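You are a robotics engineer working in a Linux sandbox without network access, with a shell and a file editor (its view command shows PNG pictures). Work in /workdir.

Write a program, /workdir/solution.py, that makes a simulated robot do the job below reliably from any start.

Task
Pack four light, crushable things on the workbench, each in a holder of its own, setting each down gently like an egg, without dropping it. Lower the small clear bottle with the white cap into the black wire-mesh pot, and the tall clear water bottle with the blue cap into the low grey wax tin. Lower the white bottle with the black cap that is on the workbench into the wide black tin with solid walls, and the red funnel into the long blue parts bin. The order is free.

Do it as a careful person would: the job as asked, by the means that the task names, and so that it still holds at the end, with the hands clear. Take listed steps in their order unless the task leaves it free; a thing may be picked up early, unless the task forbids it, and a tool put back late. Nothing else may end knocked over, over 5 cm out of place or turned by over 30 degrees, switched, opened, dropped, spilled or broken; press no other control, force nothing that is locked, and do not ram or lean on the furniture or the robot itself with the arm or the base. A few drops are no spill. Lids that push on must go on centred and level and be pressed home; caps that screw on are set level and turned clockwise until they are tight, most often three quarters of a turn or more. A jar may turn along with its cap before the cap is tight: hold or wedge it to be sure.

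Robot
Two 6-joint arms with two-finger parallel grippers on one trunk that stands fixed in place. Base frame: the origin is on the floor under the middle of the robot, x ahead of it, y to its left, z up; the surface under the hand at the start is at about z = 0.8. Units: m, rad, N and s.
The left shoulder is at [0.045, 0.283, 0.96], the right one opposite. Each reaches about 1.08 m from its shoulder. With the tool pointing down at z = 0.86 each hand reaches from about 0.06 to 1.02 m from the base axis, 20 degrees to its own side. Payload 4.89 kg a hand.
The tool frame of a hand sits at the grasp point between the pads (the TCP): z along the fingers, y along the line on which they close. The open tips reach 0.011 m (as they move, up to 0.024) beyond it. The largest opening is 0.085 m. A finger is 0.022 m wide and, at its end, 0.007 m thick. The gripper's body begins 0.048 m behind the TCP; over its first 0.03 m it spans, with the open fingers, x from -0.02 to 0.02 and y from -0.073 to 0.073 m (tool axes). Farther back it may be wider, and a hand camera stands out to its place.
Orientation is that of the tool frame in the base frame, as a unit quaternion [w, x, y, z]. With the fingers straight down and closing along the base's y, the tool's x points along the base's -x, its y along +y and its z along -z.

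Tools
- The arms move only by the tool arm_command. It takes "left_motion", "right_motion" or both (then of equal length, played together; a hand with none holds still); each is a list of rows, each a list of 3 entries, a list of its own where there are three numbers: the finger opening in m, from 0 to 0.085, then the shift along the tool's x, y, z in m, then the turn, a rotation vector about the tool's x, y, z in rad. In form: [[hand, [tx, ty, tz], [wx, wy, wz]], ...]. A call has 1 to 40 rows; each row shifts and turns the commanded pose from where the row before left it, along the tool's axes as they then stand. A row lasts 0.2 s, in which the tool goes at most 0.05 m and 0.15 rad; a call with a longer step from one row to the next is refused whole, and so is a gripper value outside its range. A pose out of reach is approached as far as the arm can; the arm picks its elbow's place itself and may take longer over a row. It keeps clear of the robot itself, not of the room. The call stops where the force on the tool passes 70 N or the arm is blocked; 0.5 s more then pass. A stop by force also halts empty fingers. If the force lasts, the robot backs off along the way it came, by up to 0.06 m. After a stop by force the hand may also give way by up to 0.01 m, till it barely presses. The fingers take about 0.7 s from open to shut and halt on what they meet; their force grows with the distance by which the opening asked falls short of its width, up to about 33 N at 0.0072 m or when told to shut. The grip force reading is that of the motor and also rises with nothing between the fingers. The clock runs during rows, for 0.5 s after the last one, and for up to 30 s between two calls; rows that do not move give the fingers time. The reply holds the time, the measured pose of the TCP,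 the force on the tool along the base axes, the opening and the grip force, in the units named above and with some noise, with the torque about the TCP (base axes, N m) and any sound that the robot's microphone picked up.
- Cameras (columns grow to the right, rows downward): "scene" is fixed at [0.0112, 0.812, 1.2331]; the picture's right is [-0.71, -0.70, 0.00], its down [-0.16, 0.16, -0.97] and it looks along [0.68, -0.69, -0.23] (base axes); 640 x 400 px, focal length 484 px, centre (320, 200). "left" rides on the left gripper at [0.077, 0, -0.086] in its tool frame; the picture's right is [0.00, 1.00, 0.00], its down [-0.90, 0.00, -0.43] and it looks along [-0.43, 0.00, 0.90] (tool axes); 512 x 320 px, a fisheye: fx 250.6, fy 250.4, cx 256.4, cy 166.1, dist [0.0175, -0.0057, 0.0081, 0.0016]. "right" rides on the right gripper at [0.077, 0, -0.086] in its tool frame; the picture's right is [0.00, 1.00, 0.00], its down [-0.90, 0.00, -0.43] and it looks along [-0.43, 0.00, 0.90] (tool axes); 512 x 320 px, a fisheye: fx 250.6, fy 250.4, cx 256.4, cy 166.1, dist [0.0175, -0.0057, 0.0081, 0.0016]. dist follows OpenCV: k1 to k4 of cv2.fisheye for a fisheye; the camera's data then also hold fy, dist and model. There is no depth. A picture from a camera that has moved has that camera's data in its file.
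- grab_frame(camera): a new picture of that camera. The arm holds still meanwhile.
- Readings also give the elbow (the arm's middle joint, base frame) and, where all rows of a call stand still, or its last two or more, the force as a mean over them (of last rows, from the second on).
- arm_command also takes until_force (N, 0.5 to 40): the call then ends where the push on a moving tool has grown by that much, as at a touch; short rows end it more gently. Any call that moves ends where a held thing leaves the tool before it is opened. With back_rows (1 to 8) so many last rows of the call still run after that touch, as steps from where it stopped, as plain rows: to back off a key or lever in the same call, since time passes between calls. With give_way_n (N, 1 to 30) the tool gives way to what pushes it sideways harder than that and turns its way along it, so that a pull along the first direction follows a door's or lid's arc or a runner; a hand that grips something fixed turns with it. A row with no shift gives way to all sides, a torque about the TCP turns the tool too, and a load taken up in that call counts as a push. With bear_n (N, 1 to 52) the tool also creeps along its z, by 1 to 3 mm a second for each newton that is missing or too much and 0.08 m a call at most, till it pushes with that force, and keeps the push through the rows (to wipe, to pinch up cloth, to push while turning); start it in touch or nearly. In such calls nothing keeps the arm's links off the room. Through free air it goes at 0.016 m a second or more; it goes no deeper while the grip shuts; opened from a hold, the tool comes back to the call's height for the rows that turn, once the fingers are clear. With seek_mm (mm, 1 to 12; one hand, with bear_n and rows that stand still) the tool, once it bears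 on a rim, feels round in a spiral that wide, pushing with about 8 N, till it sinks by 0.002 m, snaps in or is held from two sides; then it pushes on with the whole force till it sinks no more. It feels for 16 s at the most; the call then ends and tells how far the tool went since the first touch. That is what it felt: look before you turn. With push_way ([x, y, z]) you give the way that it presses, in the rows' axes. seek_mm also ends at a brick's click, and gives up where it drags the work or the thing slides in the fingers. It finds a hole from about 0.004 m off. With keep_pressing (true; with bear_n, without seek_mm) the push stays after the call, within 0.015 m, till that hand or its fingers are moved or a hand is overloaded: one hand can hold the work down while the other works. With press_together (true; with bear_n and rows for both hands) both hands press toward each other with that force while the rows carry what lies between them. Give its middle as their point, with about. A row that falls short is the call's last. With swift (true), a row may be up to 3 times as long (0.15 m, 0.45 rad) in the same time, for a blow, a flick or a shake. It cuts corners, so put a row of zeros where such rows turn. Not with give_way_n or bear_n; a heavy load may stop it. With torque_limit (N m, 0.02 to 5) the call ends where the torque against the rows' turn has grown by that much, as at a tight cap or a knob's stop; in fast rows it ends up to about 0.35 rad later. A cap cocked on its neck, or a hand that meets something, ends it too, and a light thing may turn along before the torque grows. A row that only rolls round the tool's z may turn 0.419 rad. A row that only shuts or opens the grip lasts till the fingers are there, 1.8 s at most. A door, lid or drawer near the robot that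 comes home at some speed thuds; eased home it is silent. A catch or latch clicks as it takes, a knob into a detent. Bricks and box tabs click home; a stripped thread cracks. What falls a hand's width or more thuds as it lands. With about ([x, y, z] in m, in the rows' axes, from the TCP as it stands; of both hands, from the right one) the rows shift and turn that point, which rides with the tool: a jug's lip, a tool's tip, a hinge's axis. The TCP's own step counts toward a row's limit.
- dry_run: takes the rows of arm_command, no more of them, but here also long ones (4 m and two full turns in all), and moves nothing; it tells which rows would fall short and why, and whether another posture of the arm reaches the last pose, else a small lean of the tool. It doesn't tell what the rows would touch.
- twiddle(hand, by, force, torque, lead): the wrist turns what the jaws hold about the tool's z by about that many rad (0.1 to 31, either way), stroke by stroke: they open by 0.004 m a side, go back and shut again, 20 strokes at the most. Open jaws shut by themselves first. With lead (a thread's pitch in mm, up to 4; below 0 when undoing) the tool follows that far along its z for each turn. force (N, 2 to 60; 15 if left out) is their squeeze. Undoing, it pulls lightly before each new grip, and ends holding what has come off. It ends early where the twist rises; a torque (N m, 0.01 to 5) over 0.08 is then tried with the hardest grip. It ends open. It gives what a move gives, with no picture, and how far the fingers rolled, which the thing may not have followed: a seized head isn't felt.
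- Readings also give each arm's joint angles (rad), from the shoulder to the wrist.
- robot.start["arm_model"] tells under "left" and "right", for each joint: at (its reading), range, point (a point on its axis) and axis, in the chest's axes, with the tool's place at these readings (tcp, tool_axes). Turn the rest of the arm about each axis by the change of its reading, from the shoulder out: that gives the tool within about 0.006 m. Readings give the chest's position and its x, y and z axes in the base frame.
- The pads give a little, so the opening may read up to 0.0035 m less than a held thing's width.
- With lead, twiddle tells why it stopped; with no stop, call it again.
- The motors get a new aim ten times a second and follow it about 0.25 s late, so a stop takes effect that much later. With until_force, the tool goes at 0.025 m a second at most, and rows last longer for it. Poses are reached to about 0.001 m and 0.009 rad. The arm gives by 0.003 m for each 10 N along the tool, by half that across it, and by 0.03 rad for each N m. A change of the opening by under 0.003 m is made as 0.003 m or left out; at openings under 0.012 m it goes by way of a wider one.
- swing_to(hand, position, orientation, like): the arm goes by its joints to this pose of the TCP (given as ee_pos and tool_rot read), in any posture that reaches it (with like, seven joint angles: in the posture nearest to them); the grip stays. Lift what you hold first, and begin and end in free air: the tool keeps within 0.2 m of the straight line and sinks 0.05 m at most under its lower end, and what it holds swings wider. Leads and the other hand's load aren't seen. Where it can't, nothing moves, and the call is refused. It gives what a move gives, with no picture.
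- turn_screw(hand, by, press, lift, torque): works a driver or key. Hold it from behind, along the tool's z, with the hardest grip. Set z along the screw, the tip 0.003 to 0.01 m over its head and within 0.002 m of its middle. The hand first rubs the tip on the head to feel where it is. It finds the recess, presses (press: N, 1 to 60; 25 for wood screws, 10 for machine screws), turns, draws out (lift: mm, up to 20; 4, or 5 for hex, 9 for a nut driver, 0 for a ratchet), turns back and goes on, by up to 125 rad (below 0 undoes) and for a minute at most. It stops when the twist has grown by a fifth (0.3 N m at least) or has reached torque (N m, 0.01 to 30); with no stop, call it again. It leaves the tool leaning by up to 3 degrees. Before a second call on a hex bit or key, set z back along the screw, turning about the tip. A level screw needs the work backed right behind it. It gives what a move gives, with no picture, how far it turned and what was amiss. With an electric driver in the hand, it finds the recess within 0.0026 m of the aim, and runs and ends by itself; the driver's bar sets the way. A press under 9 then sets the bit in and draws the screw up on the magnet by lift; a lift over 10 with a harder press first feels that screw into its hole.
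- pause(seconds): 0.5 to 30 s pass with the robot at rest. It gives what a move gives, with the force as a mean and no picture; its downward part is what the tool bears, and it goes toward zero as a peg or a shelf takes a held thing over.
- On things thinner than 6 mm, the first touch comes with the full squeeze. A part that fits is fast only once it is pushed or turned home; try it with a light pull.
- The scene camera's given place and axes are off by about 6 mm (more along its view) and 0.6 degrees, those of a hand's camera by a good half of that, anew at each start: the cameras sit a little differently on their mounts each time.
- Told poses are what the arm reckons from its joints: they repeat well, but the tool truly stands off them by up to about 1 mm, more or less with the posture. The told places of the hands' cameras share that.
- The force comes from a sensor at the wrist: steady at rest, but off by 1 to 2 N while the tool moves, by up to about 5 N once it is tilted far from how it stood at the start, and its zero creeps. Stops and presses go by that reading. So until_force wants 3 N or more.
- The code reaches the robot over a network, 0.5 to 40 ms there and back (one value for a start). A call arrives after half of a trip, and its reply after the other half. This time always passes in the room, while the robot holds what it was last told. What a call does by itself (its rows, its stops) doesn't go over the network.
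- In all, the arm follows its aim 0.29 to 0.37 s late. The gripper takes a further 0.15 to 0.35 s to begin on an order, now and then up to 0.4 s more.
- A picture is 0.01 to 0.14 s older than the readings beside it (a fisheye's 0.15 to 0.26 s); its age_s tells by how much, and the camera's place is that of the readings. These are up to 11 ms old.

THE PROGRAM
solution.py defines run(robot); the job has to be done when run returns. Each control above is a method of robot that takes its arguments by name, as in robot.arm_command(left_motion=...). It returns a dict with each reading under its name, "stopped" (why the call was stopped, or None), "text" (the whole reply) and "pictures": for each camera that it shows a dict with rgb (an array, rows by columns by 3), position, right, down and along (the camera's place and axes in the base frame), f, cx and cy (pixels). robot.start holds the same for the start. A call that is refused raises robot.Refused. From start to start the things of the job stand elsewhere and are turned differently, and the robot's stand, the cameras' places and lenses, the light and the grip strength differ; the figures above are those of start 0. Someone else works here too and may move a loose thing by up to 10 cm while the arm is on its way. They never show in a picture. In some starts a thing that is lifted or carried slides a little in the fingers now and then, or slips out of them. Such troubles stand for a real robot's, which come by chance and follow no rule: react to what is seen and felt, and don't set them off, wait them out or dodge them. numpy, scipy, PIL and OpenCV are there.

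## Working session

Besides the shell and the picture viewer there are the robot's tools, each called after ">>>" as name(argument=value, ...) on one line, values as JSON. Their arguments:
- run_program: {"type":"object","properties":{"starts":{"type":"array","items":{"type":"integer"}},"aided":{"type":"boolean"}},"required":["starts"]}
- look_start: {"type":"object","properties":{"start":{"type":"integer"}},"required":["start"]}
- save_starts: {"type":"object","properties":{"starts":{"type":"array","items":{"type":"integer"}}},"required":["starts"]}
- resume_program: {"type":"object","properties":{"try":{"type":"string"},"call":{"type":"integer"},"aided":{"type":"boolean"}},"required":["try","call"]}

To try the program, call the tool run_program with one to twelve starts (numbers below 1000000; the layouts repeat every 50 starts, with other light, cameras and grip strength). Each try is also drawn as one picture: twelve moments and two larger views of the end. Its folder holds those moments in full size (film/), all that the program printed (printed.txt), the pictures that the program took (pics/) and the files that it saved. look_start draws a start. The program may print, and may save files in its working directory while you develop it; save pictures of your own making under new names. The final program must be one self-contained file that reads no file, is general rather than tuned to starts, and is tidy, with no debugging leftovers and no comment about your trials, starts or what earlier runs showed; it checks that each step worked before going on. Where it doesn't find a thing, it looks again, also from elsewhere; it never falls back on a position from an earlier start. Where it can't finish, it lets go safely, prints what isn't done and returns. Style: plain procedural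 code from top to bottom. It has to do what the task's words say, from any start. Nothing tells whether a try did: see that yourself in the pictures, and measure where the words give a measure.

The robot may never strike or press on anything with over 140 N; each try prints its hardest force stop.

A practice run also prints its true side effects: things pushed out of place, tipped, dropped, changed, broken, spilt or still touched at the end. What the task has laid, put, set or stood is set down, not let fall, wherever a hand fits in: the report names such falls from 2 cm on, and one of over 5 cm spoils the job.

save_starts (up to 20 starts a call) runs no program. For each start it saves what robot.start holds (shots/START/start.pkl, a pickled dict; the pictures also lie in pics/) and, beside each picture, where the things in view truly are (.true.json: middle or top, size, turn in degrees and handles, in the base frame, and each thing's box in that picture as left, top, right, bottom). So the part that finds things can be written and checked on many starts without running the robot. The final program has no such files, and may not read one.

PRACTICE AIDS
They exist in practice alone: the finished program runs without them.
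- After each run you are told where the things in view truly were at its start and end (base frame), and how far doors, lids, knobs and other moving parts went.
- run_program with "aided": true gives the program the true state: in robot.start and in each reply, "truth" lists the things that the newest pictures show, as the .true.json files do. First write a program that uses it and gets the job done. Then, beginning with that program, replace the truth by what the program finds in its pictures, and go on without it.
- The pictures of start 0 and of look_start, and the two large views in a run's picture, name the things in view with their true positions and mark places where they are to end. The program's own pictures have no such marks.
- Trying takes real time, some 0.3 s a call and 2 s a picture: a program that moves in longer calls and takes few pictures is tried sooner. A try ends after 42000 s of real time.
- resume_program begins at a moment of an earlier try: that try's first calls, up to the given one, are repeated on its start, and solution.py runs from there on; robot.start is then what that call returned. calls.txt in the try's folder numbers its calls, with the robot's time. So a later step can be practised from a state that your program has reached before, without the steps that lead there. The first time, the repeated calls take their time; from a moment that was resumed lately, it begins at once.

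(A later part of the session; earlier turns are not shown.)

```bash
cd /workdir && cat dev/main.py
```

```text
"""Pack three bottles and a funnel, each into its own holder.

A hand pose is (x, y, z, heading, lean). The jaws always close along a level line, the hand's
camera is on the side that the heading names, and the fingers lean from straight down toward it.
A leaning hand reaches the holders, and its camera then looks straight down on what it grips.
A place is (x, y, z, ax, ay, az): the middle of a thing's foot and its axis, or, for the bin,
the level direction across it.
"""
import itertools

import cv2
import numpy as np
from scipy.optimize import least_squares
from scipy.spatial import cKDTree
from scipy.spatial.transform import Rotation

UP = np.array([0.0, 0.0, 1.0])
BENCH = 0.8
HOLDER_FLOOR = 0.004
SAFE_Z = 1.09
SIDES = {"left": 1, "right": -1}
HOLDER = {"funnel": "blue bin", "white bottle": "black tin",
          "small bottle": "mesh pot", "water bottle": "wax tin"}

# Shapes of the round things, as (height, radius) from the foot up.
PROFILE = {
    "small bottle": [(0, .0228), (.11, .0228), (.122, .018), (.128, .012), (.139, .0143), (.152, .0143)],
    "water bottle": [(0, .03), (.155, .03), (.183, .023), (.191, .013), (.199, .016), (.213, .016)],
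    "white bottle": [(0, .028), (.1, .028), (.118, .021), (.125, .013), (.13, .0163), (.145, .0163)],
    "funnel": [(0, .043), (.003, .043), (.055, .006), (.094, .004)],
    "mesh pot": [(0, .04), (.098, .04)],
    "wax tin": [(0, .043), (.05, .043)],
    "black tin": [(0, .059), (.112, .059)],
}
BIN_HALF = (.075, .1175)
BIN_HEIGHT = .125
# The stiff part that is gripped, cap or spout: its height and width.
GRIP = {"small bottle": (.145, .0286), "water bottle": (.206, .0319),
        "white bottle": (.138, .0327), "funnel": (.077, .0128)}
PAD_DEPTH = .014
SQUEEZE = .0025
# How far off the middle of its holder a thing can stand.
PLAY = {"small bottle": .015, "water bottle": .011, "white bottle": .017, "funnel": .025}

# What a camera sees of a thing: outlines of cylinders (low, high, radius),
# and colours on circles (height, radius).
OUTLINES = {
    "small bottle": [(.139, .152, .0143)],
    "water bottle": [(.199, .213, .016)],
    "white bottle": [(.13, .145, .0163)],
    "funnel": [(.001, .003, .043)],
    "mesh pot": [(.002, .097, .04), (.097, .097, .04), (.003, .003, .039)],
    "wax tin": [(.001, .05, .043), (.05, .05, .0425)],
    "black tin": [(.001, .112, .0585), (.112, .112, .045)],
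}
PATCHES = {
    "small bottle": [("white", [(.152, .004), (.152, .01)])],
    "water bottle": [("sky", [(.213, .005), (.213, .012)])],
    "white bottle": [("black", [(.145, .005), (.145, .012)]), ("white", [(.108, .024)])],
    "funnel": [("red", [(.006, .037), (.03, .02), (.055, .002)])],
    "mesh pot": [("black", [(.004, .02), (.004, .033)])],
    "wax tin": [("metal", [(.047, .037), (.004, .037)])],
    "black tin": [("black", [(.112, .052), (.112, .037), (.01, .05)])],
}
SEEN = .18


class Trouble(Exception):
    """A step did not work."""


# ---------------------------------------------------------------- geometry

def ramp(x, zero, one):
    return np.clip((x - zero) / (one - zero), 0, 1)


def unit(v):
    return v / (np.linalg.norm(v, axis=-1, keepdims=True) + 1e-12)


def lattice(xs, ys, zs):
    return np.stack(np.meshgrid(xs, ys, zs, indexing="ij"), -1).reshape(-1, 3)


def apart(a, b):
    return np.linalg.norm(a[..., :2] - b[..., :2], axis=-1)


def at_height(pose, z):
    return np.r_[pose[:2], z, pose[3:]]


def surface(name, place):
    """Points on the walls of a thing."""
    foot, axis = place[:3], place[3:]
    if name == "blue bin":
        (hx, hy), zs = BIN_HALF, np.linspace(0, BIN_HEIGHT, 12)
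        local = np.vstack([lattice((-hx, hx), np.linspace(-hy, hy, 24), zs),
                           lattice(np.linspace(-hx, hx, 16), (-hy, hy), zs)])
        return foot + local @ np.array([axis, np.cross(UP, axis), UP])
    heights, radii = np.transpose(PROFILE[name])
    h, angle = lattice(np.linspace(0, heights[-1], 20), np.arange(24) * np.pi / 12, 0).T[:2]
    r = np.interp(h, heights, radii)
    across = unit(np.cross(axis, np.eye(3)[np.argmin(abs(axis))]))
    return foot + np.c_[h, r * np.cos(angle), r * np.sin(angle)] @ np.array([axis, across, np.cross(axis, across)])


def seat(places, name):
    """Where a thing stands once it is packed."""
    return np.r_[places[HOLDER[name]][:2], BENCH + HOLDER_FLOOR, UP]


def tool_axes(poses):
    """The tool's x, y and z as rows."""
    ch, sh = np.cos(poses[..., 3]), np.sin(poses[..., 3])
    cl, sl = np.cos(poses[..., 4]), np.sin(poses[..., 4])
    return np.stack([np.stack([cl * ch, cl * sh, sl], -1), np.stack([sh, -ch, 0 * ch], -1),
                     np.stack([sl * ch, sl * sh, -cl], -1)], -2)


def hand_at(point, heading, lean):
    """The hand pose that has this point between the pads."""
    pose = np.r_[point, heading, lean]
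    pose[:3] -= PAD_DEPTH * tool_axes(pose)[2]
    return pose


def hand_on(name, place, heading, lean):
    return hand_at(place[:3] + GRIP[name][0] * place[3:], heading, lean)


# ---------------------------------------------------------------- pictures

def project(view, points):
    d = np.float32(points) - np.float32(view["eye"])
    x, y, z = (d @ axis for axis in np.float32(view["axes"].T))
    r = np.hypot(x, y) + 1e-9
    t = np.arctan2(r, z)
    k, t2 = np.float32(view["dist"]), t * t
    s = t * (1 + t2 * (k[0] + t2 * (k[1] + t2 * (k[2] + t2 * k[3])))) / r
    return np.float32(np.stack([view["cx"] + view["f"] * x * s, view["cy"] + view["fy"] * y * s], -1))


def sample(image, pixels):
    return cv2.remap(image, pixels, None, cv2.INTER_LINEAR)


def without(view, *solids):
    """The view with the parts that these solids cover left out."""
    free = view["free"].copy()
    for points in solids:
        cv2.fillConvexPoly(free, cv2.convexHull(np.int32(np.round(project(view, points)))), 0)
    return dict(view, free=free)


def gripper_solids(opening):
    tip, half = .025 - .013 * (opening / .085) ** 2, opening / 2
    pad = lattice((-.013, .013), (half - .001, half + .011), (tip - .045, tip + .002))
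    link = np.vstack([lattice((-.02, .02), (half - .002, half + .024), (tip - .042, tip - .06)),
                      lattice((-.02, .02), (.006, .073), -.075)])
    palm = lattice((-.03, .03), (-.05, .05), (-.055, -.08))
    return [palm, pad, link, pad * [1, -1, 1], link * [1, -1, 1]]


def tool_rotation(reading, side):
    return Rotation.from_quat(np.roll(reading[side + "_tool_rot"], -1)).as_matrix()


def make_view(picture, reading, side):
    """A picture with its camera, its edges, and its colours as they differ from the bench's wood."""
    u, _, vt = np.linalg.svd(np.c_[picture["right"], picture["down"], picture["along"]])
    rows, cols = np.indices(picture["rgb"].shape[:2])
    in_lens = np.hypot(cols - picture["cx"], rows - picture["cy"]) < 1.1 * picture["f"]
    view = dict(picture, eye=np.array(picture["position"]), axes=u @ vt, free=np.float32(in_lens))
    view = without(view, *(reading[side + "_ee_pos"] + points @ tool_rotation(reading, side).T
                           for points in gripper_solids(reading[side + "_opening"])))

    log = np.log(cv2.GaussianBlur(np.float32(picture["rgb"]), (0, 0), .6) + 8)
    tone = np.stack([log[..., 1], log[..., 0] - log[..., 1], log[..., 2] - log[..., 1]], -1)
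    pixels = project(view, lattice(np.arange(.6, 1, .01), np.arange(-.55, .6, .01), BENCH)[None])
    wood = sample(tone, pixels)[sample(view["free"], pixels) > .99]
    wood = wood[(wood[:, 0] > 4) & (abs(wood[:, 1] - .1) < .2) & (abs(wood[:, 2] + .15) < .25)]
    tone -= np.median(wood if len(wood) > 30 else tone[view["free"] > 0], 0)

    light, red, blue = np.moveaxis(tone, -1, 0)
    grey = ramp(np.hypot(red + .09, blue - .15), .165, .085)
    cool = ramp(blue - red, .45, .75) * ramp(red, -.05, -.2)
    view.update(white=grey * ramp(light, -.5, .2), black=grey * ramp(light, .1, -.5),
                metal=np.maximum(grey, .6 * ramp(red, -.08, -.14)) * ramp(light, -.8, -.3),
                sky=cool * ramp(light, -.7, -.2), blue=cool, red=ramp(red - np.maximum(blue, 0), .3, .65))

    tone = tone * np.float32([1, 2, 2])
    gx, gy = (cv2.Sobel(tone, -1, i, 1 - i, scale=1 / 8) for i in (1, 0))
    grain = np.stack([gx * gx - gy * gy, 2 * gx * gy, gx * gx + gy * gy], -1).sum(2)
    grain = cv2.GaussianBlur(grain, (0, 0), 1)
    view.update(tone=tone, grain=grain[..., :2] / (grain[..., 2:] + .02 ** 2))
    return view


def remounted(view, mount):
    """The view with its camera shifted and turned to where it truly sits."""
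    return dict(view, eye=view["eye"] + view["axes"] @ mount[:3],
                axes=view["axes"] @ Rotation.from_rotvec(mount[3:]).as_matrix())


def fit_mount(views):
    """The camera's shift and turn on its mount that make the rays to the same features meet."""
    sift = cv2.SIFT_create(contrastThreshold=.015, enable_precise_upscale=True)
    features = {}
    for i, view in enumerate(views):
        keys, codes = sift.detectAndCompute(cv2.cvtColor(view["rgb"], cv2.COLOR_RGB2GRAY),
                                            cv2.erode(np.uint8(view["free"]), np.ones((15, 15))))
        if len(keys) > 10:
            lens = np.array([[view["f"], 0, view["cx"]], [0, view["fy"], view["cy"]], [0, 0, 1]])
            flat = cv2.fisheye.undistortPoints(np.array([[k.pt for k in keys]]), lens, np.array(view["dist"]))[0]
            features[i] = unit(np.c_[flat, np.ones(len(flat))]), codes
    pairs = [(i, j, features[i][0][best.queryIdx], features[j][0][best.trainIdx])
             for i, j in itertools.combinations(features, 2)
             for best, second in cv2.BFMatcher().knnMatch(features[i][1], features[j][1], k=2)
             if best.distance < .75 * second.distance]
    mount, spread = np.zeros(6), np.repeat([.003, .006], 3)
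    if len(pairs) < 100:
        return mount
    first, second, ray1, ray2 = map(np.array, zip(*pairs))
    axes, eyes = np.array([v["axes"] for v in views]), np.array([v["eye"] for v in views])

    def miss(guess):
        turned, shifted = axes @ Rotation.from_rotvec(guess[3:]).as_matrix(), eyes + axes @ guess[:3]
        a, b = np.einsum("nij,nj->ni", turned[first], ray1), np.einsum("nij,nj->ni", turned[second], ray2)
        base = shifted[second] - shifted[first]
        na, nb = np.cross(base, a), np.cross(base, b)
        return views[0]["f"] * np.sum(na * b, 1) / np.sqrt(np.sum(na ** 2 + nb ** 2, 1) + 1e-12)

    for limit in (10, 3, 1):
        good = abs(miss(mount)) < limit
        mount = least_squares(lambda guess: np.r_[miss(guess)[good], .3 * guess / spread], mount,
                              loss="soft_l1", f_scale=limit / 3, x_scale=spread).x
    return mount


# ---------------------------------------------------------------- finding things

def around(places, eye, heights, radii, angles):
    """Points round the axes of these places; the angle counts from the side that faces the eye."""
    foot, axis = places[:, :3], places[:, 3:]
    across = unit(np.cross(axis, eye - foot + 1e-6))
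    frame = np.float32(np.stack([axis, np.cross(across, axis), across], 1))
    local = np.stack(np.broadcast_arrays(heights, radii * np.cos(angles), radii * np.sin(angles)), -1)
    return np.float32(foot[:, None]) + np.float32(local) @ frame


def bin_marks(places, view, blur):
    foot, axis = places[:, None, :3], places[:, 3:]
    frame = np.stack([axis, np.cross(UP, axis), np.broadcast_to(UP, axis.shape)], 1)
    (hx, hy), width = BIN_HALF, max(blur, .003)
    inner, outer = (foot + np.vstack([lattice((-hx - w, hx + w), np.linspace(-.1, .1, 7), 0),
                                      lattice(np.linspace(-.06, .06, 7), hy + w, 0)]) @ frame
                    for w in (-width, width))
    facing = np.sum((view["eye"] - inner) * (outer - inner), -1, keepdims=True) > 0
    rise = np.where(facing, .002, BIN_HEIGHT) * UP
    walls = lattice((.006 - hx, hx - .006), np.linspace(.008 - hy, hy - .006, 5), (.005, BIN_HEIGHT - .004))
    return inner + rise, outer + rise, [("blue", foot + walls @ frame)]


def marks(name, places, view, blur):
    """Points just inside and just outside a thing's outlines, and points of known colour."""
    if name == "blue bin":
        return bin_marks(places, view, blur)
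    eye, foot, axis = view["eye"], places[:, :3], places[:, 3:]
    low, high, radius = np.repeat(OUTLINES[name], 20, 0).T
    angles = (np.arange(len(low)) + .5) * np.pi / 10
    off_axis = np.linalg.norm(np.cross(eye - foot, axis), axis=1, keepdims=True)
    heights = np.where(off_axis * np.cos(angles) > radius, low, high)
    pixel = np.linalg.norm(foot + high[0] * axis - eye, axis=1, keepdims=True) / view["f"]
    width = np.maximum(blur, 1.6 * pixel)
    patches = []
    for colour, circles in PATCHES[name]:
        h, r = np.repeat(circles, 8, 0).T
        patches.append((colour, around(places, eye, h, r, np.arange(len(h)) * np.pi / 4)))
    return (around(places, eye, heights, radius - width, angles),
            around(places, eye, heights, radius + width, angles), patches)


def likeness(name, places, views, blur, exact=True):
    """From 0 to 1, how much the views look as if the thing were at each of these places."""
    sums = counts = nearest = 0
    for view in views:
        inner, outer, patches = marks(name, places, view, blur)
        a, b = project(view, inner), project(view, outer)
        contrast = np.sum((sample(view["tone"], a) - sample(view["tone"], b)) ** 2, -1)
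        edge = contrast / (contrast + .2 ** 2)
        if exact:
            dx, dy = np.moveaxis(unit(b - a), -1, 0)
            cos, sin = np.moveaxis(sample(view["grain"], (a + b) / 2), -1, 0)
            edge *= ramp(cos * (dx * dx - dy * dy) + sin * 2 * dx * dy, .3, .85)
        terms = [(edge, sample(view["free"], a) * sample(view["free"], b) > .99)]
        for colour, points in patches:
            pixels = project(view, points)
            terms.append((sample(view[colour], pixels), sample(view["free"], pixels) > .99))
        weight = np.linalg.norm(places[:, :3] - view["eye"], axis=1) ** -3
        sums = sums + weight * np.array([(value * shown).mean(1) for value, shown in terms])
        counts = counts + weight * np.array([shown.mean(1) for _, shown in terms])
        nearest = np.maximum(nearest, weight)
    return np.prod(sums / np.maximum(counts, .55 * nearest), 0)


def nearby(name, place, reach, step):
    """Places on a level grid round this one; the bin may also be turned."""
    shifts = lattice(*(np.arange(-r, r + 1e-6, step) for r in np.broadcast_to(reach, 2)), 0)
    turns = np.arange(-3, 4) * 10 * step if name == "blue bin" else [0]
    return np.vstack([np.c_[place[:3] + shifts, np.tile(Rotation.from_rotvec(turn * UP).apply(place[3:]), (len(shifts), 1))]
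                      for turn in turns])


def find(name, views, guess, reach, taken=None):
    """The best place for the thing within reach of the guess and off the taken points, and its likeness."""
    step = .012 if name == "blue bin" else .005
< truncated lines 320-340 >
    return np.array([.06, SIDES[side] * .42, .96])


def arm_balls(side, poses, opening):
    """Whether the arm reaches all these poses, and the middles and radii of balls that cover it."""
    sign, base, axes = SIDES[side], arm_base(side), tool_axes(poses)
    wrist = poses[:, :3] - .242 * axes[:, 2]
    d = wrist - base
    bearing = np.arctan2(d[:, 1], d[:, 0]) + sign * np.arcsin(.134 / np.maximum(apart(wrist, base), .134))
    sideways = np.c_[-np.sin(bearing), np.cos(bearing), 0 * bearing]
    link = np.cross(axes[:, 2], sideways)
    knuckle = wrist - .1 * unit(link)
    forearm_end = knuckle + sign * .127 * sideways
    stretch = np.linalg.norm(forearm_end - base, axis=1)
    roll = sign * np.arctan2(-np.sum(axes[:, 1] * link, 1), -np.sum(axes[:, 0] * link, 1))
    wound = abs(roll - np.pi - sign * (poses[:, 3] - bearing))
    reaches = np.all((stretch < .8) & (stretch > .25) & (abs(roll) < 3) & (wound < 2)
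                     & (np.linalg.norm(link, axis=1) > .4))

    half = opening / 2
    finger = np.array([(0, half + .002, .012, .012), (0, half + .004, -.01, .013), (0, half + .01, -.035, .02),
                       (0, .028 + half / 2, -.062, .024), (0, .04, -.09, .028)])
    hand = np.vstack([finger, finger * [1, -1, 1, 1],
                      [(0, 0, -.075, .03), (0, 0, -.115, .042), (0, 0, -.16, .045), (0, 0, -.2, .045),
                       (0, 0, -.242, .06), (.08, 0, -.095, .035)]])
    joints = np.stack([knuckle, (knuckle + forearm_end) / 2, forearm_end], 1)
    middles = np.concatenate([poses[:, None, :3] + hand[:, :3] @ axes, joints], 1)
    return reaches, middles, np.r_[hand[:, 3], .06, .06, .06]


def clearance(side, poses, opening, obstacles):
    """The arm's least distance from the obstacles and the bench in these poses; -1 if out of reach."""
    reaches, middles, radii = arm_balls(side, np.array(poses), opening)
    if not reaches:
        return -1
    return np.min(np.minimum(obstacles.query(middles)[0], middles[..., 2] - BENCH + .01) - radii)


def others(places, *names):
    """Points on all known things but the named ones."""
    return np.vstack([np.zeros((1, 3))] + [surface(n, place) for n, place in places.items() if n not in names])


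def column(pose, top):
    return [at_height(pose, z) for z in np.linspace(pose[2], top, 8)]


def lookout(pose):
    """A pose short of this one, from which the held thing does not hide what is under this one."""
    back = .05 + .12 * pose[4]
    return pose - np.r_[back * np.cos(pose[3]), back * np.sin(pose[3]), 0, 0, 0]


def carry_height(name, way, points):
    """How high the hand goes along the way for the held thing to clear these points."""
    track = np.vstack([np.linspace(a[:2], b[:2], 25) for a, b in zip(way, way[1:])])
    near = cKDTree(track).query(points[:, :2])[0] < PROFILE[name][0][1] + .04
    return max(SAFE_Z, np.max(points[near, 2], initial=BENCH) + GRIP[name][0] + .045)


def plan_job(places, name, sides=SIDES, leans=(.3, .42, .54, .66, .78, .9)):
    """The hand, lean and headings that take a thing to its holder with the most room to spare."""
    points = others(places, name)
    obstacles, opening = cKDTree(points), GRIP[name][1] + .026
    best = {"worth": -9, "room": -1}
    for side, lean in itertools.product(sides, leans):
        ends = []
        for place in (places[name], seat(places, name)):
            d = place[:2] - arm_base(side)[:2]
            options = []
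            for turn in np.arange(.12, 1.6, .18):
                pose = hand_on(name, place, np.arctan2(d[1], d[0]) - SIDES[side] * turn, lean)
                room = clearance(side, column(pose, SAFE_Z), opening, obstacles)
                options.append((min(room, .025) - .006 * turn - .01 * np.linalg.norm(d), room, pose))
            ends.append(max(options, key=lambda option: option[0]))
        (worth1, room1, take), (worth2, room2, put) = ends
        worth = worth1 + worth2 + min(room1, room2, .015) - .01 * abs(lean - .45)
        if worth > best["worth"]:
            way = [take, lookout(put), put]
            height = carry_height(name, way, points)
            if clearance(side, [at_height(pose, height) for pose in way], opening, obstacles) > 0:
                best = {"worth": worth, "room": min(room1, room2), "side": side, "take": take, "put": put}
    return best


def next_job(places, names):
    """The first thing of the order in which the things are least in each other's way."""
    worth = {}
    for name in names:
        rest = [n for n in names if n != name]
        for count in range(len(names)):
            for packed in itertools.combinations(rest, count):
                then = {**places, **{n: seat(places, n) for n in packed}}
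                worth[name, frozenset(packed)] = plan_job(then, name)["worth"]
    return max(itertools.permutations(names),
               key=lambda order: round(sum(worth[n, frozenset(order[:i])] for i, n in enumerate(order)), 3))[0]


# ---------------------------------------------------------------- moving and looking

def hand_pose(rig, side):
    reading = rig["reading"]
    r, joints = tool_rotation(reading, side), reading[side + "_joint angles"]
    wound = SIDES[side] * (joints[6] - np.pi - joints[0])
    heading = wound + (np.arctan2(r[0, 1], -r[1, 1]) - wound + np.pi) % (2 * np.pi) - np.pi
    return np.r_[reading[side + "_ee_pos"], heading, np.arctan2(r[2, 0], -r[2, 2])]


def play(rig, side, steps, **options):
    """Run these shifts and turns; returns why they were stopped, or None."""
    rows = [[float(rig["opening"][side]), list(map(float, shift)), list(map(float, turn))] for shift, turn in steps]
    for i in range(0, len(rows), 40):
        try:
            rig["reading"] = rig["robot"].arm_command(**{side + "_motion": rows[i:i + 40]}, **options)
        except rig["robot"].Refused as refusal:
            raise Trouble(f"a move was refused: {refusal}") from refusal
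        if rig["reading"]["stopped"]:
            return rig["reading"]["stopped"]
    return None


def steps_through(rig, side, poses):
    position, axes = rig["reading"][side + "_ee_pos"], tool_rotation(rig["reading"], side).T
    steps = []
    for pose in poses:
        steps.append((axes @ (pose[:3] - position), Rotation.from_matrix(axes @ tool_axes(pose).T).as_rotvec()))
        position, axes = pose[:3], tool_axes(pose)
    return steps


def move(rig, side, goal, stride=.04):
    """Go straight to the pose, starting and ending softly, and come to rest there."""
    start = hand_pose(rig, side)
    change = goal - start
    count = 2 + int(np.pi / 2 * max(np.linalg.norm(change[:3]), np.linalg.norm(change[3:]) / 3.2) / stride)
    shares = np.r_[(1 - np.cos(np.linspace(0, np.pi, count + 1)[1:])) / 2, 1, 1]
    stopped = play(rig, side, steps_through(rig, side, start + shares[:, None] * change))
    if np.linalg.norm(hand_pose(rig, side)[:3] - goal[:3]) > .006:
        raise Trouble(f"the {side} hand did not arrive: {stopped or 'out of reach'}")


def feel_down(rig, side, goal, stride):
    """Sink to the pose; returns whether something stopped the hand before."""
    start = hand_pose(rig, side)
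    count = 1 + int(abs(start[2] - goal[2]) / stride)
    poses = [at_height(goal, z) for z in np.linspace(start[2], goal[2], count + 1)[1:]]
    return play(rig, side, steps_through(rig, side, poses), until_force=3) is not None


def set_jaws(rig, side, opening):
    rig["opening"][side] = min(opening, .085)
    play(rig, side, [(np.zeros(3), np.zeros(3))] * 4)


def rise(rig, side):
    pose = hand_pose(rig, side)
    if pose[2] < SAFE_Z - .005:
        move(rig, side, at_height(pose, SAFE_Z), .025)


def park(rig, side):
    rest = np.array([.52, SIDES[side] * .42, 1.22, -SIDES[side] * .15, .65])
    rise(rig, side)
    if np.linalg.norm(hand_pose(rig, side) - rest) > .03:
        rig["opening"][side] = .085
        move(rig, side, rest)


def look(rig, side):
    picture = rig["robot"].grab_frame(camera=side)["pictures"][side]
    return remounted(make_view(picture, rig["reading"], side), rig["mount"][side])


def tour(rig, side, stops):
    """Pictures from these poses, given for the left hand, and from the parking pose."""
    views = []
    rise(rig, side)
    rig["opening"][side] = .085
    for stop in stops:
        move(rig, side, np.multiply(stop, [1, SIDES[side], 1, SIDES[side], 1]))
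        views.append(look(rig, side))
    park(rig, side)
    return views + [look(rig, side)]


def first_look(rig):
    """Turn each camera to the far side of its hand, and calibrate it with pictures taken on the way."""
    views = []
    for side in SIDES:
        raw = tour(rig, side, [(.68, .26, 1.16, -3.1, 0), (.68, .34, 1.13, -2.3, .25), (.74, .28, 1.12, -1.5, .45),
                               (.78, .24, 1.12, -.6, .3), (.56, .1, 1.22, -.6, .65)])
        rig["mount"][side] = fit_mount(raw)
        views += [remounted(view, rig["mount"][side]) for view in raw]
    return views


def search(views, places, names):
    """Enter the named things where the views show them, anywhere on the bench."""
    for name in ("funnel", "water bottle", "white bottle", "blue bin", "black tin", "small bottle", "mesh pot", "wax tin"):
        if name in names:
            guess = np.r_[.77, 0, BENCH, (1, 0, 0) if name == "blue bin" else UP]
            clear = views
            if name not in HOLDER:
                clear = [without(view, *(surface(n, places[n]) for n in HOLDER if n in places)) for view in views]
            place, score = find(name, clear, guess, (.28, .66), others(places, name))
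            print("search", name, place.round(3), round(score, 2))  # DEV
            if score > SEEN:
                places[name] = place


def follow(view, places, name):
    """Find a thing again round its last place; returns how far from there it is."""
    place, score = find(name, [view], places[name], .13, others(places, name))
    shift = apart(place, places[name])
    print("follow", name, place.round(4), round(score, 2), "shift", shift.round(4))  # DEV
    if score < SEEN:
        del places[name]
        raise Trouble(f"the {name} is not where it was")
    places[name] = place
    return shift


# ---------------------------------------------------------------- packing

def holds(rig, side):
    return (rig["reading"][side + "_grip_force"] > 1.5
            and rig["reading"][side + "_opening"] > rig["opening"][side] + .001)


def approach(rig, places, name):
    """Bring the open jaws just over a thing that two looks in a row show at the same place."""
    for _ in range(8):
        plan = plan_job(places, name)
        print("plan", name, plan)  # DEV
        if plan["room"] < 0:
            raise Trouble("no hand has room for it")
        side, take = plan["side"], plan["take"]
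        park(rig, "left" if side == "right" else "right")
        rise(rig, side)
        rig["opening"][side] = GRIP[name][1] + .026
        move(rig, side, at_height(take, max(SAFE_Z, take[2] + .1)))
        if follow(look(rig, side), places, name) > .008:
            continue
        take = hand_on(name, places[name], *take[3:])
        move(rig, side, at_height(take, take[2] + .05), .025)
        if follow(look(rig, side), places, name) < .003:
            return plan
    raise Trouble("it does not stand still")


def grasp(rig, places, name, plan):
    side, width = plan["side"], GRIP[name][1]
    take = hand_on(name, places[name], *plan["take"][3:])
    for _ in range(2):
        if not feel_down(rig, side, take, .005):
            break
    if hand_pose(rig, side)[2] > take[2] + .004:
        raise Trouble("the fingers met something on the way down")
    place, score = find(name, [look(rig, side)], places[name], .015)
    print("at", name, place.round(4), round(score, 2))  # DEV
    if score < SEEN / 2 or apart(place, places[name]) > .005:
        raise Trouble("it is not between the fingers")
    set_jaws(rig, side, width + .005)
    set_jaws(rig, side, width - SQUEEZE)
    if not holds(rig, side) or rig["reading"][side + "_opening"] > width + .004:
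        raise Trouble("the fingers did not close on it")


def carry(rig, places, name, plan):
    """Bring the held thing over its holder; returns the hand pose that stands it on the holder's floor."""
    side, holder = plan["side"], HOLDER[name]
    heading, lean = plan["put"][3:]
    del places[name]
    for attempt in range(8):
        put = hand_on(name, seat(places, name), heading, lean)
        here = hand_pose(rig, side)
        height = carry_height(name, [here, lookout(put), put], others(places))
        for pose in (here, lookout(put)):
            move(rig, side, at_height(pose, height), .025)
            if not holds(rig, side):
                raise Trouble("it slipped out of the fingers")
        view = look(rig, side)
        here = hand_pose(rig, side)
        hanging = np.r_[here[:3] + PAD_DEPTH * tool_axes(here)[2] - GRIP[name][0] * UP, UP]
        held, score = find(name, [view], hanging, .01)
        print("held", name, (held - hanging).round(4), round(score, 2))  # DEV
        if follow(without(view, surface(name, held)), places, holder) < .006:
            put = hand_on(name, seat(places, name) + hanging - held, heading, lean)
            move(rig, side, at_height(put, height), .025)
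            look(rig, side)  # DEV
            return put
    raise Trouble(f"the {holder} does not stand still")


def set_down(rig, places, name, side, put):
    """Lower the held thing till it is felt to stand, let go, and see that it is in its holder."""
    feel_down(rig, side, at_height(put, put[2] + .012), .005)
    feel_down(rig, side, at_height(put, put[2] - .008), .001)
    print("touch", (hand_pose(rig, side) - put).round(4))  # DEV
    if hand_pose(rig, side)[2] > put[2] + .02:
        raise Trouble("it met something above the holder's floor")
    set_jaws(rig, side, GRIP[name][1] + .005)
    set_jaws(rig, side, GRIP[name][1] + .026)
    move(rig, side, at_height(put, max(SAFE_Z, put[2] + .07)), .025)
    places[name], score = find(name, [look(rig, side)], seat(places, name), .1)
    print("after", name, places[name].round(4), round(score, 2))  # DEV
    if score < SEEN or apart(places[name], seat(places, name)) > PLAY[name] + .005:
        raise Trouble("it is not seen in its holder")


def run(robot):
    rig = {"robot": robot, "reading": robot.start, "opening": dict.fromkeys(SIDES, .085),
           "mount": {side: np.zeros(6) for side in SIDES}}
    places, left = {}, list(HOLDER)
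    search(first_look(rig), places, [*HOLDER, *HOLDER.values()])
    print("mount", {k: (v * 1000).round(1) for k, v in rig["mount"].items()})  # DEV
    while left:
        name = next_job(places, left)
        plan = approach(rig, places, name)
        grasp(rig, places, name, plan)
        set_down(rig, places, name, plan["side"], carry(rig, places, name, plan))
        left.remove(name)
    for side in SIDES:
        tour(rig, side, [(.56, .1, 1.22, -.6, .65)])
```

```bash
cd /workdir && cat dev/harness.py dev/build.sh && ls runs && ls runs/005_start10 && cut -c1-220 runs/005_start10/trace.txt | head -120
```

```text
# ---- dev harness
import pickle as _pk, traceback as _tb, sys as _sys, time as _time
_f = open('trace.txt', 'w'); _LOG = []; _run = run; _RIG = {}
_TN={'small bottle':'small bottle','water bottle':'water bottle','empty dye bottle':'white bottle','funnel':'funnel','pen pot':'mesh pot','wax tin':'wax tin','old dye tin':'black tin','buckle bin':'blue bin'}
np.set_printoptions(suppress=True, precision=4, linewidth=200)
def print(*a): _f.write(' '.join(map(str, a)) + '\n'); _f.flush()
def _where():
    f = _sys._getframe(2); out = []; name = ''
    while f and f.f_code.co_name != 'run':
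        out.append(f.f_code.co_name); name = f.f_locals.get('name', name)
        if 'rig' in f.f_locals: _RIG['rig'] = f.f_locals['rig']
        f = f.f_back
    return '/'.join(out[::-1]), name
class _R:
    def __init__(s, r): s.r = r; s.start = r.start; s.Refused = r.Refused; s.last = r.start; s.n = 0
    def __getattr__(s, k): return getattr(s.r, k)
    def arm_command(s, **k):
        w = _where()
        if '_fault' in globals(): k = _fault(s, w, k)
        r = s.last = s.r.arm_command(**k); s.n += 1
        side = 'left' if 'left_motion' in k else 'right'
        extra = [(a, r[a]) for a in r if a not in s.start and not any(x in a for x in ('joints', 'mean', 'stopped', 'truth'))]
        print('  #%d' % s.n, w[0], side, 't', r['time'], r[side + '_ee_pos'], 'F', r[side + '_force'], 'op %.4f' % k[side + '_motion'][-1][0], r[side + '_opening'], r[side + '_grip_force'], (r['stopped'] or '')[:75], extra or '')
        return r
    def grab_frame(s, camera):
        r = s.r.grab_frame(camera=camera); s.n += 1; w = _where()
        tr = {_TN[t['name']]: t for t in r.get('truth', []) if t['name'] in _TN}
        _LOG.append((w, camera, r['pictures'][camera], r.get('truth', []), {k: v for k, v in s.last.items() if k not in ('pictures', 'truth')}))
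        print('  #%d' % s.n, 'pic', len(_LOG) - 1, w, [(n, t['centre'], t['tilt']) for n, t in tr.items() if n in (w[1], HOLDER.get(w[1]))])
        return r
def run(robot):
    try: _run(_R(robot))
    except Exception: print('CRASH', _tb.format_exc())
    print('cpu', _time.process_time())
    _pk.dump((_LOG, _RIG['rig']['mount']), open('log.pkl', 'wb'))
cd /workdir
if [ "$1" = final ]; then grep -v '# DEV$' dev/main.py > solution.py; else cat dev/main.py dev/harness.py $1 > solution.py; fi
python3 -m py_compile solution.py
002_start0
003_start1
003_start10
003_start11
003_start13
003_start14
003_start2
003_start3
003_start4
003_start5
003_start6
003_start7
003_start9
004_start1
004_start11
004_start13
004_start2
004_start3
004_start4
004_start5
004_start6
004_start7
004_start9
005_start10
005_start8
calls.txt
film
film.png
log.pkl
pics
printed.txt
solution.py
trace.txt
  #1 first_look/tour/move/play left t 2.0 [0.6801, 0.2604, 1.1599] F [0.0, 0.1, 0.2] op 0.0850 0.0851 0.1  
  #2 pic 0 ('first_look/tour/look', '') []
  #3 first_look/tour/move/play left t 5.5 [0.6798, 0.3398, 1.13] F [-0.5, 0.4, 0.3] op 0.0850 0.0851 0.2  
  #4 pic 1 ('first_look/tour/look', '') []
  #5 first_look/tour/move/play left t 9.0 [0.74, 0.2798, 1.1199] F [-0.1, 0.6, 0.4] op 0.0850 0.0851 0.0  
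  #6 pic 2 ('first_look/tour/look', '') []
  #7 first_look/tour/move/play left t 12.6 [0.78, 0.2401, 1.1201] F [0.7, -0.3, 0.1] op 0.0850 0.0851 0.0  
  #8 pic 3 ('first_look/tour/look', '') []
  #9 first_look/tour/move/play left t 16.1 [0.5595, 0.1004, 1.2192] F [1.4, -1.0, -0.2] op 0.0850 0.0851 0.2  
  #10 pic 4 ('first_look/tour/look', '') []
  #11 first_look/tour/park/move/play left t 19.9 [0.521, 0.42, 1.2193] F [2.0, -1.9, -0.5] op 0.0850 0.0851 0.0  
  #12 pic 5 ('first_look/tour/look', '') []
  #13 first_look/tour/move/play right t 23.9 [0.6798, -0.2603, 1.1602] F [-0.3, 0.4, -0.3] op 0.0850 0.0851 0.1  
  #14 pic 6 ('first_look/tour/look', '') []
  #15 first_look/tour/move/play right t 27.4 [0.6802, -0.3399, 1.1292] F [0.2, 1.1, 0.3] op 0.0850 0.0851 0.1  
  #16 pic 7 ('first_look/tour/look', '') []
  #17 first_look/tour/move/play right t 30.8 [0.7395, -0.2795, 1.1199] F [-0.3, 0.0, 1.5] op 0.0850 0.0851 0.1  
  #18 pic 8 ('first_look/tour/look', '') []
  #19 first_look/tour/move/play right t 34.5 [0.7801, -0.2405, 1.1203] F [-1.0, -1.1, 1.7] op 0.0850 0.0851 0.1  
  #20 pic 9 ('first_look/tour/look', '') []
  #21 first_look/tour/move/play right t 38.0 [0.5601, -0.0989, 1.2193] F [-1.1, -2.0, 3.3] op 0.0850 0.0851 0.0  
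  #22 pic 10 ('first_look/tour/look', '') []
  #23 first_look/tour/park/move/play right t 41.8 [0.5205, -0.42, 1.2198] F [-1.7, -1.8, 2.2] op 0.0850 0.0851 0.2  
  #24 pic 11 ('first_look/tour/look', '') []
search funnel [ 0.664 -0.193  0.8    0.     0.     1.   ] 0.88
search water bottle [ 0.819 -0.067  0.8    0.     0.     1.   ] 0.69
search white bottle [0.671 0.452 0.8   0.    0.    1.   ] 0.6
search blue bin [ 0.863 -0.253  0.8    1.     0.     0.   ] 0.7
search black tin [0.873 0.417 0.8   0.    0.    1.   ] 0.75
search small bottle [0.761 0.083 0.8   0.    0.    1.   ] 0.55
search mesh pot [0.868 0.267 0.8   0.    0.    1.   ] 0.65
search wax tin [0.88  0.037 0.8   0.    0.    1.   ] 0.45
mount {'left': array([ 3.5, -3.2, -6.1, -6.1,  1.8,  0.7]), 'right': array([ 0.7,  2.2, -2. ,  0.9, -0.3, -1.6])}
plan funnel {'worth': np.float64(0.04740590908350612), 'room': np.float64(0.026646298616359115), 'side': 'right', 'take': array([ 0.6603, -0.1954,  0.8904,  0.4788,  0.3   ]), 'put': array([ 0.8593, -0.2545,  0.8944,  0.
  #25 approach/move/play right t 65.6 [0.6601, -0.1955, 1.0896] F [-1.0, -1.2, 2.0] op 0.0388 0.0385 0.1  
  #26 pic 12 ('approach/look', 'funnel') [('funnel', [0.672, -0.196, 0.847], 0), ('blue bin', [0.86, -0.25, 0.862], 0)]
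follow funnel [ 0.666 -0.191  0.8    0.     0.     1.   ] 0.85 shift 0.0032
  #27 approach/move/play right t 68.8 [0.6628, -0.193, 0.9401] F [-0.4, -0.6, 1.5] op 0.0388 0.0385 0.1  
  #28 pic 13 ('approach/look', 'funnel') [('funnel', [0.672, -0.196, 0.847], 0), ('blue bin', [0.86, -0.25, 0.862], 0)]
follow funnel [ 0.6645 -0.195   0.8     0.      0.      1.    ] 0.95 shift 0.0043
plan funnel {'worth': np.float64(0.04740647493638683), 'room': np.float64(0.026646298616359115), 'side': 'right', 'take': array([ 0.6608, -0.1969,  0.8904,  0.4763,  0.3   ]), 'put': array([ 0.8593, -0.2545,  0.8944,  0.
  #29 approach/rise/move/play right t 72.2 [0.6623, -0.1934, 1.0901] F [-0.7, -0.8, 1.2] op 0.0388 0.0385 0.0  
  #30 approach/move/play right t 73.7 [0.6612, -0.1964, 1.0899] F [-0.3, -0.2, 1.4] op 0.0388 0.0385 0.0  
  #31 pic 14 ('approach/look', 'funnel') [('funnel', [0.672, -0.196, 0.847], 0), ('blue bin', [0.86, -0.25, 0.862], 0)]
follow funnel [ 0.6665 -0.191   0.8     0.      0.      1.    ] 0.85 shift 0.0045
  #32 approach/move/play right t 76.9 [0.6635, -0.1927, 0.9406] F [-0.9, -0.9, 2.0] op 0.0388 0.0385 0.1  
  #33 pic 15 ('approach/look', 'funnel') [('funnel', [0.672, -0.196, 0.847], 0), ('blue bin', [0.86, -0.25, 0.862], 0)]
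follow funnel [ 0.6645 -0.195   0.8     0.      0.      1.    ] 0.95 shift 0.0045
plan funnel {'worth': np.float64(0.047406474936386826), 'room': np.float64(0.026646298616359115), 'side': 'right', 'take': array([ 0.6608, -0.1969,  0.8904,  0.4763,  0.3   ]), 'put': array([ 0.8593, -0.2545,  0.8944,  0
  #34 approach/rise/move/play right t 80.3 [0.6629, -0.193, 1.0898] F [-0.5, -0.6, 1.0] op 0.0388 0.0385 0.0  
  #35 approach/move/play right t 81.7 [0.6614, -0.197, 1.0898] F [-0.9, -0.3, 1.2] op 0.0388 0.0385 0.1  
  #36 pic 16 ('approach/look', 'funnel') [('funnel', [0.672, -0.196, 0.847], 0), ('blue bin', [0.86, -0.25, 0.862], 0)]
follow funnel [ 0.6665 -0.191   0.8     0.      0.      1.    ] 0.86 shift 0.0045
  #37 approach/move/play right t 85.0 [0.6633, -0.1924, 0.9409] F [-1.1, -0.9, 2.1] op 0.0388 0.0385 0.0  
  #38 pic 17 ('approach/look', 'funnel') [('funnel', [0.672, -0.196, 0.847], 0), ('blue bin', [0.86, -0.25, 0.862], 0)]
follow funnel [ 0.6645 -0.195   0.8     0.      0.      1.    ] 0.95 shift 0.0045
plan funnel {'worth': np.float64(0.04740647493638682), 'room': np.float64(0.026646298616359115), 'side': 'right', 'take': array([ 0.6608, -0.1969,  0.8904,  0.4763,  0.3   ]), 'put': array([ 0.8593, -0.2545,  0.8944,  0.
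  #39 approach/rise/move/play right t 88.4 [0.6628, -0.1924, 1.0901] F [-0.4, -0.9, 1.3] op 0.0388 0.0385 0.0  
  #40 approach/move/play right t 89.8 [0.6615, -0.1968, 1.0899] F [-0.6, -0.9, 1.5] op 0.0388 0.0385 0.0  
  #41 pic 18 ('approach/look', 'funnel') [('funnel', [0.672, -0.196, 0.847], 0), ('blue bin', [0.86, -0.25, 0.862], 0)]
follow funnel [ 0.6665 -0.191   0.8     0.      0.      1.    ] 0.86 shift 0.0045
  #42 approach/move/play right t 93.1 [0.6623, -0.1918, 0.9402] F [-0.9, -0.7, 1.7] op 0.0388 0.0385 0.0  
  #43 pic 19 ('approach/look', 'funnel') [('funnel', [0.672, -0.196, 0.847], 0), ('blue bin', [0.86, -0.25, 0.862], 0)]
follow funnel [ 0.664  -0.1945  0.8     0.      0.      1.    ] 0.95 shift 0.0043
plan funnel {'worth': np.float64(0.047409413518766624), 'room': np.float64(0.026646298616359115), 'side': 'right', 'take': array([ 0.6603, -0.1964,  0.8904,  0.4773,  0.3   ]), 'put': array([ 0.8593, -0.2545,  0.8944,  0
  #44 approach/rise/move/play right t 96.5 [0.6632, -0.1919, 1.0904] F [-0.5, -0.7, 0.8] op 0.0388 0.0385 0.0  
  #45 approach/move/play right t 97.9 [0.6605, -0.1963, 1.0902] F [-0.9, -0.6, 1.5] op 0.0388 0.0385 0.0  
  #46 pic 20 ('approach/look', 'funnel') [('funnel', [0.672, -0.196, 0.847], 0), ('blue bin', [0.86, -0.25, 0.862], 0)]
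follow funnel [ 0.6665 -0.1915  0.8     0.      0.      1.    ] 0.88 shift 0.0039
  #47 approach/move/play right t 101.2 [0.6633, -0.1935, 0.9407] F [-0.9, -0.5, 1.7] op 0.0388 0.0385 0.0  
  #48 pic 21 ('approach/look', 'funnel') [('funnel', [0.672, -0.196, 0.847], 0), ('blue bin', [0.86, -0.25, 0.862], 0)]
follow funnel [ 0.6645 -0.195   0.8     0.      0.      1.    ] 0.95 shift 0.004
plan funnel {'worth': np.float64(0.04740647493638682), 'room': np.float64(0.026646298616359115), 'side': 'right', 'take': array([ 0.6608, -0.1969,  0.8904,  0.4763,  0.3   ]), 'put': array([ 0.8593, -0.2545,  0.8944,  0.
  #49 approach/rise/move/play right t 104.5 [0.6624, -0.1937, 1.0897] F [-0.3, -1.1, 1.2] op 0.0388 0.0385 0.1  
  #50 approach/move/play right t 106.0 [0.6613, -0.1967, 1.0898] F [-0.7, -0.7, 1.6] op 0.0388 0.0385 0.0  
  #51 pic 22 ('approach/look', 'funnel') [('funnel', [0.672, -0.196, 0.847], 0), ('blue bin', [0.86, -0.25, 0.862], 0)]
follow funnel [ 0.6655 -0.191   0.8     0.      0.      1.    ] 0.87 shift 0.0041
  #52 approach/move/play right t 109.2 [0.6622, -0.1919, 0.9405] F [-0.7, -0.7, 1.8] op 0.0388 0.0385 0.1  
  #53 pic 23 ('approach/look', 'funnel') [('funnel', [0.672, -0.196, 0.847], 0), ('blue bin', [0.86, -0.25, 0.862], 0)]
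follow funnel [ 0.6645 -0.195   0.8     0.      0.      1.    ] 0.95 shift 0.0041
plan funnel {'worth': np.float64(0.04740647493638682), 'room': np.float64(0.026646298616359115), 'side': 'right', 'take': array([ 0.6608, -0.1969,  0.8904,  0.4763,  0.3   ]), 'put': array([ 0.8593, -0.2545,  0.8944,  0.
  #54 approach/rise/move/play right t 112.6 [0.6614, -0.1927, 1.09] F [-0.5, -0.4, 1.1] op 0.0388 0.0385 0.0  
  #55 approach/move/play right t 114.0 [0.6614, -0.197, 1.0898] F [-0.7, -0.7, 1.2] op 0.0388 0.0385 0.0  
  #56 pic 24 ('approach/look', 'funnel') [('funnel', [0.672, -0.196, 0.847], 0), ('blue bin', [0.86, -0.25, 0.862], 0)]
follow funnel [ 0.6665 -0.191   0.8     0.      0.      1.    ] 0.87 shift 0.0045
  #57 approach/move/play right t 117.3 [0.6627, -0.192, 0.9409] F [-1.1, -0.5, 2.1] op 0.0388 0.0385 0.0  
  #58 pic 25 ('approach/look', 'funnel') [('funnel', [0.672, -0.196, 0.847], 0), ('blue bin', [0.86, -0.25, 0.862], 0)]
follow funnel [ 0.6645 -0.195   0.8     0.      0.      1.    ] 0.95 shift 0.0045
plan funnel {'worth': np.float64(0.04740647493638681), 'room': np.float64(0.026646298616359115), 'side': 'right', 'take': array([ 0.6608, -0.1969,  0.8904,  0.4763,  0.3   ]), 'put': array([ 0.8593, -0.2545,  0.8944,  0.
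  #59 approach/rise/move/play right t 120.7 [0.6634, -0.1917, 1.0897] F [-1.1, -1.4, 0.8] op 0.0388 0.0385 0.0  
  #60 approach/move/play right t 122.1 [0.661, -0.1969, 1.0895] F [-0.8, -0.5, 1.1] op 0.0388 0.0385 0.2  
  #61 pic 26 ('approach/look', 'funnel') [('funnel', [0.672, -0.196, 0.847], 0), ('blue bin', [0.86, -0.25, 0.862], 0)]
follow funnel [ 0.6665 -0.191   0.8     0.      0.      1.    ] 0.85 shift 0.0045
  #62 approach/move/play right t 125.4 [0.6622, -0.1933, 0.9407] F [-0.4, -0.7, 2.2] op 0.0388 0.0385 0.0  
  #63 pic 27 ('approach/look', 'funnel') [('funnel', [0.672, -0.196, 0.847], 0), ('blue bin', [0.86, -0.25, 0.862], 0)]
follow funnel [ 0.664 -0.195  0.8    0.     0.     1.   ] 0.96 shift 0.0047
CRASH Traceback (most recent call last):
  File "solution.py", line 697, in run
    try: _run(_R(robot))
         ~~~~^^^^^^^^^^^
  File "solution.py", line 658, in run
    plan = approach(rig, places, name)
  File "solution.py", line 587, in approach
    raise Trouble("it does not stand still")
<run_path>.Trouble: it does not stand still

cpu 23.610765065
```

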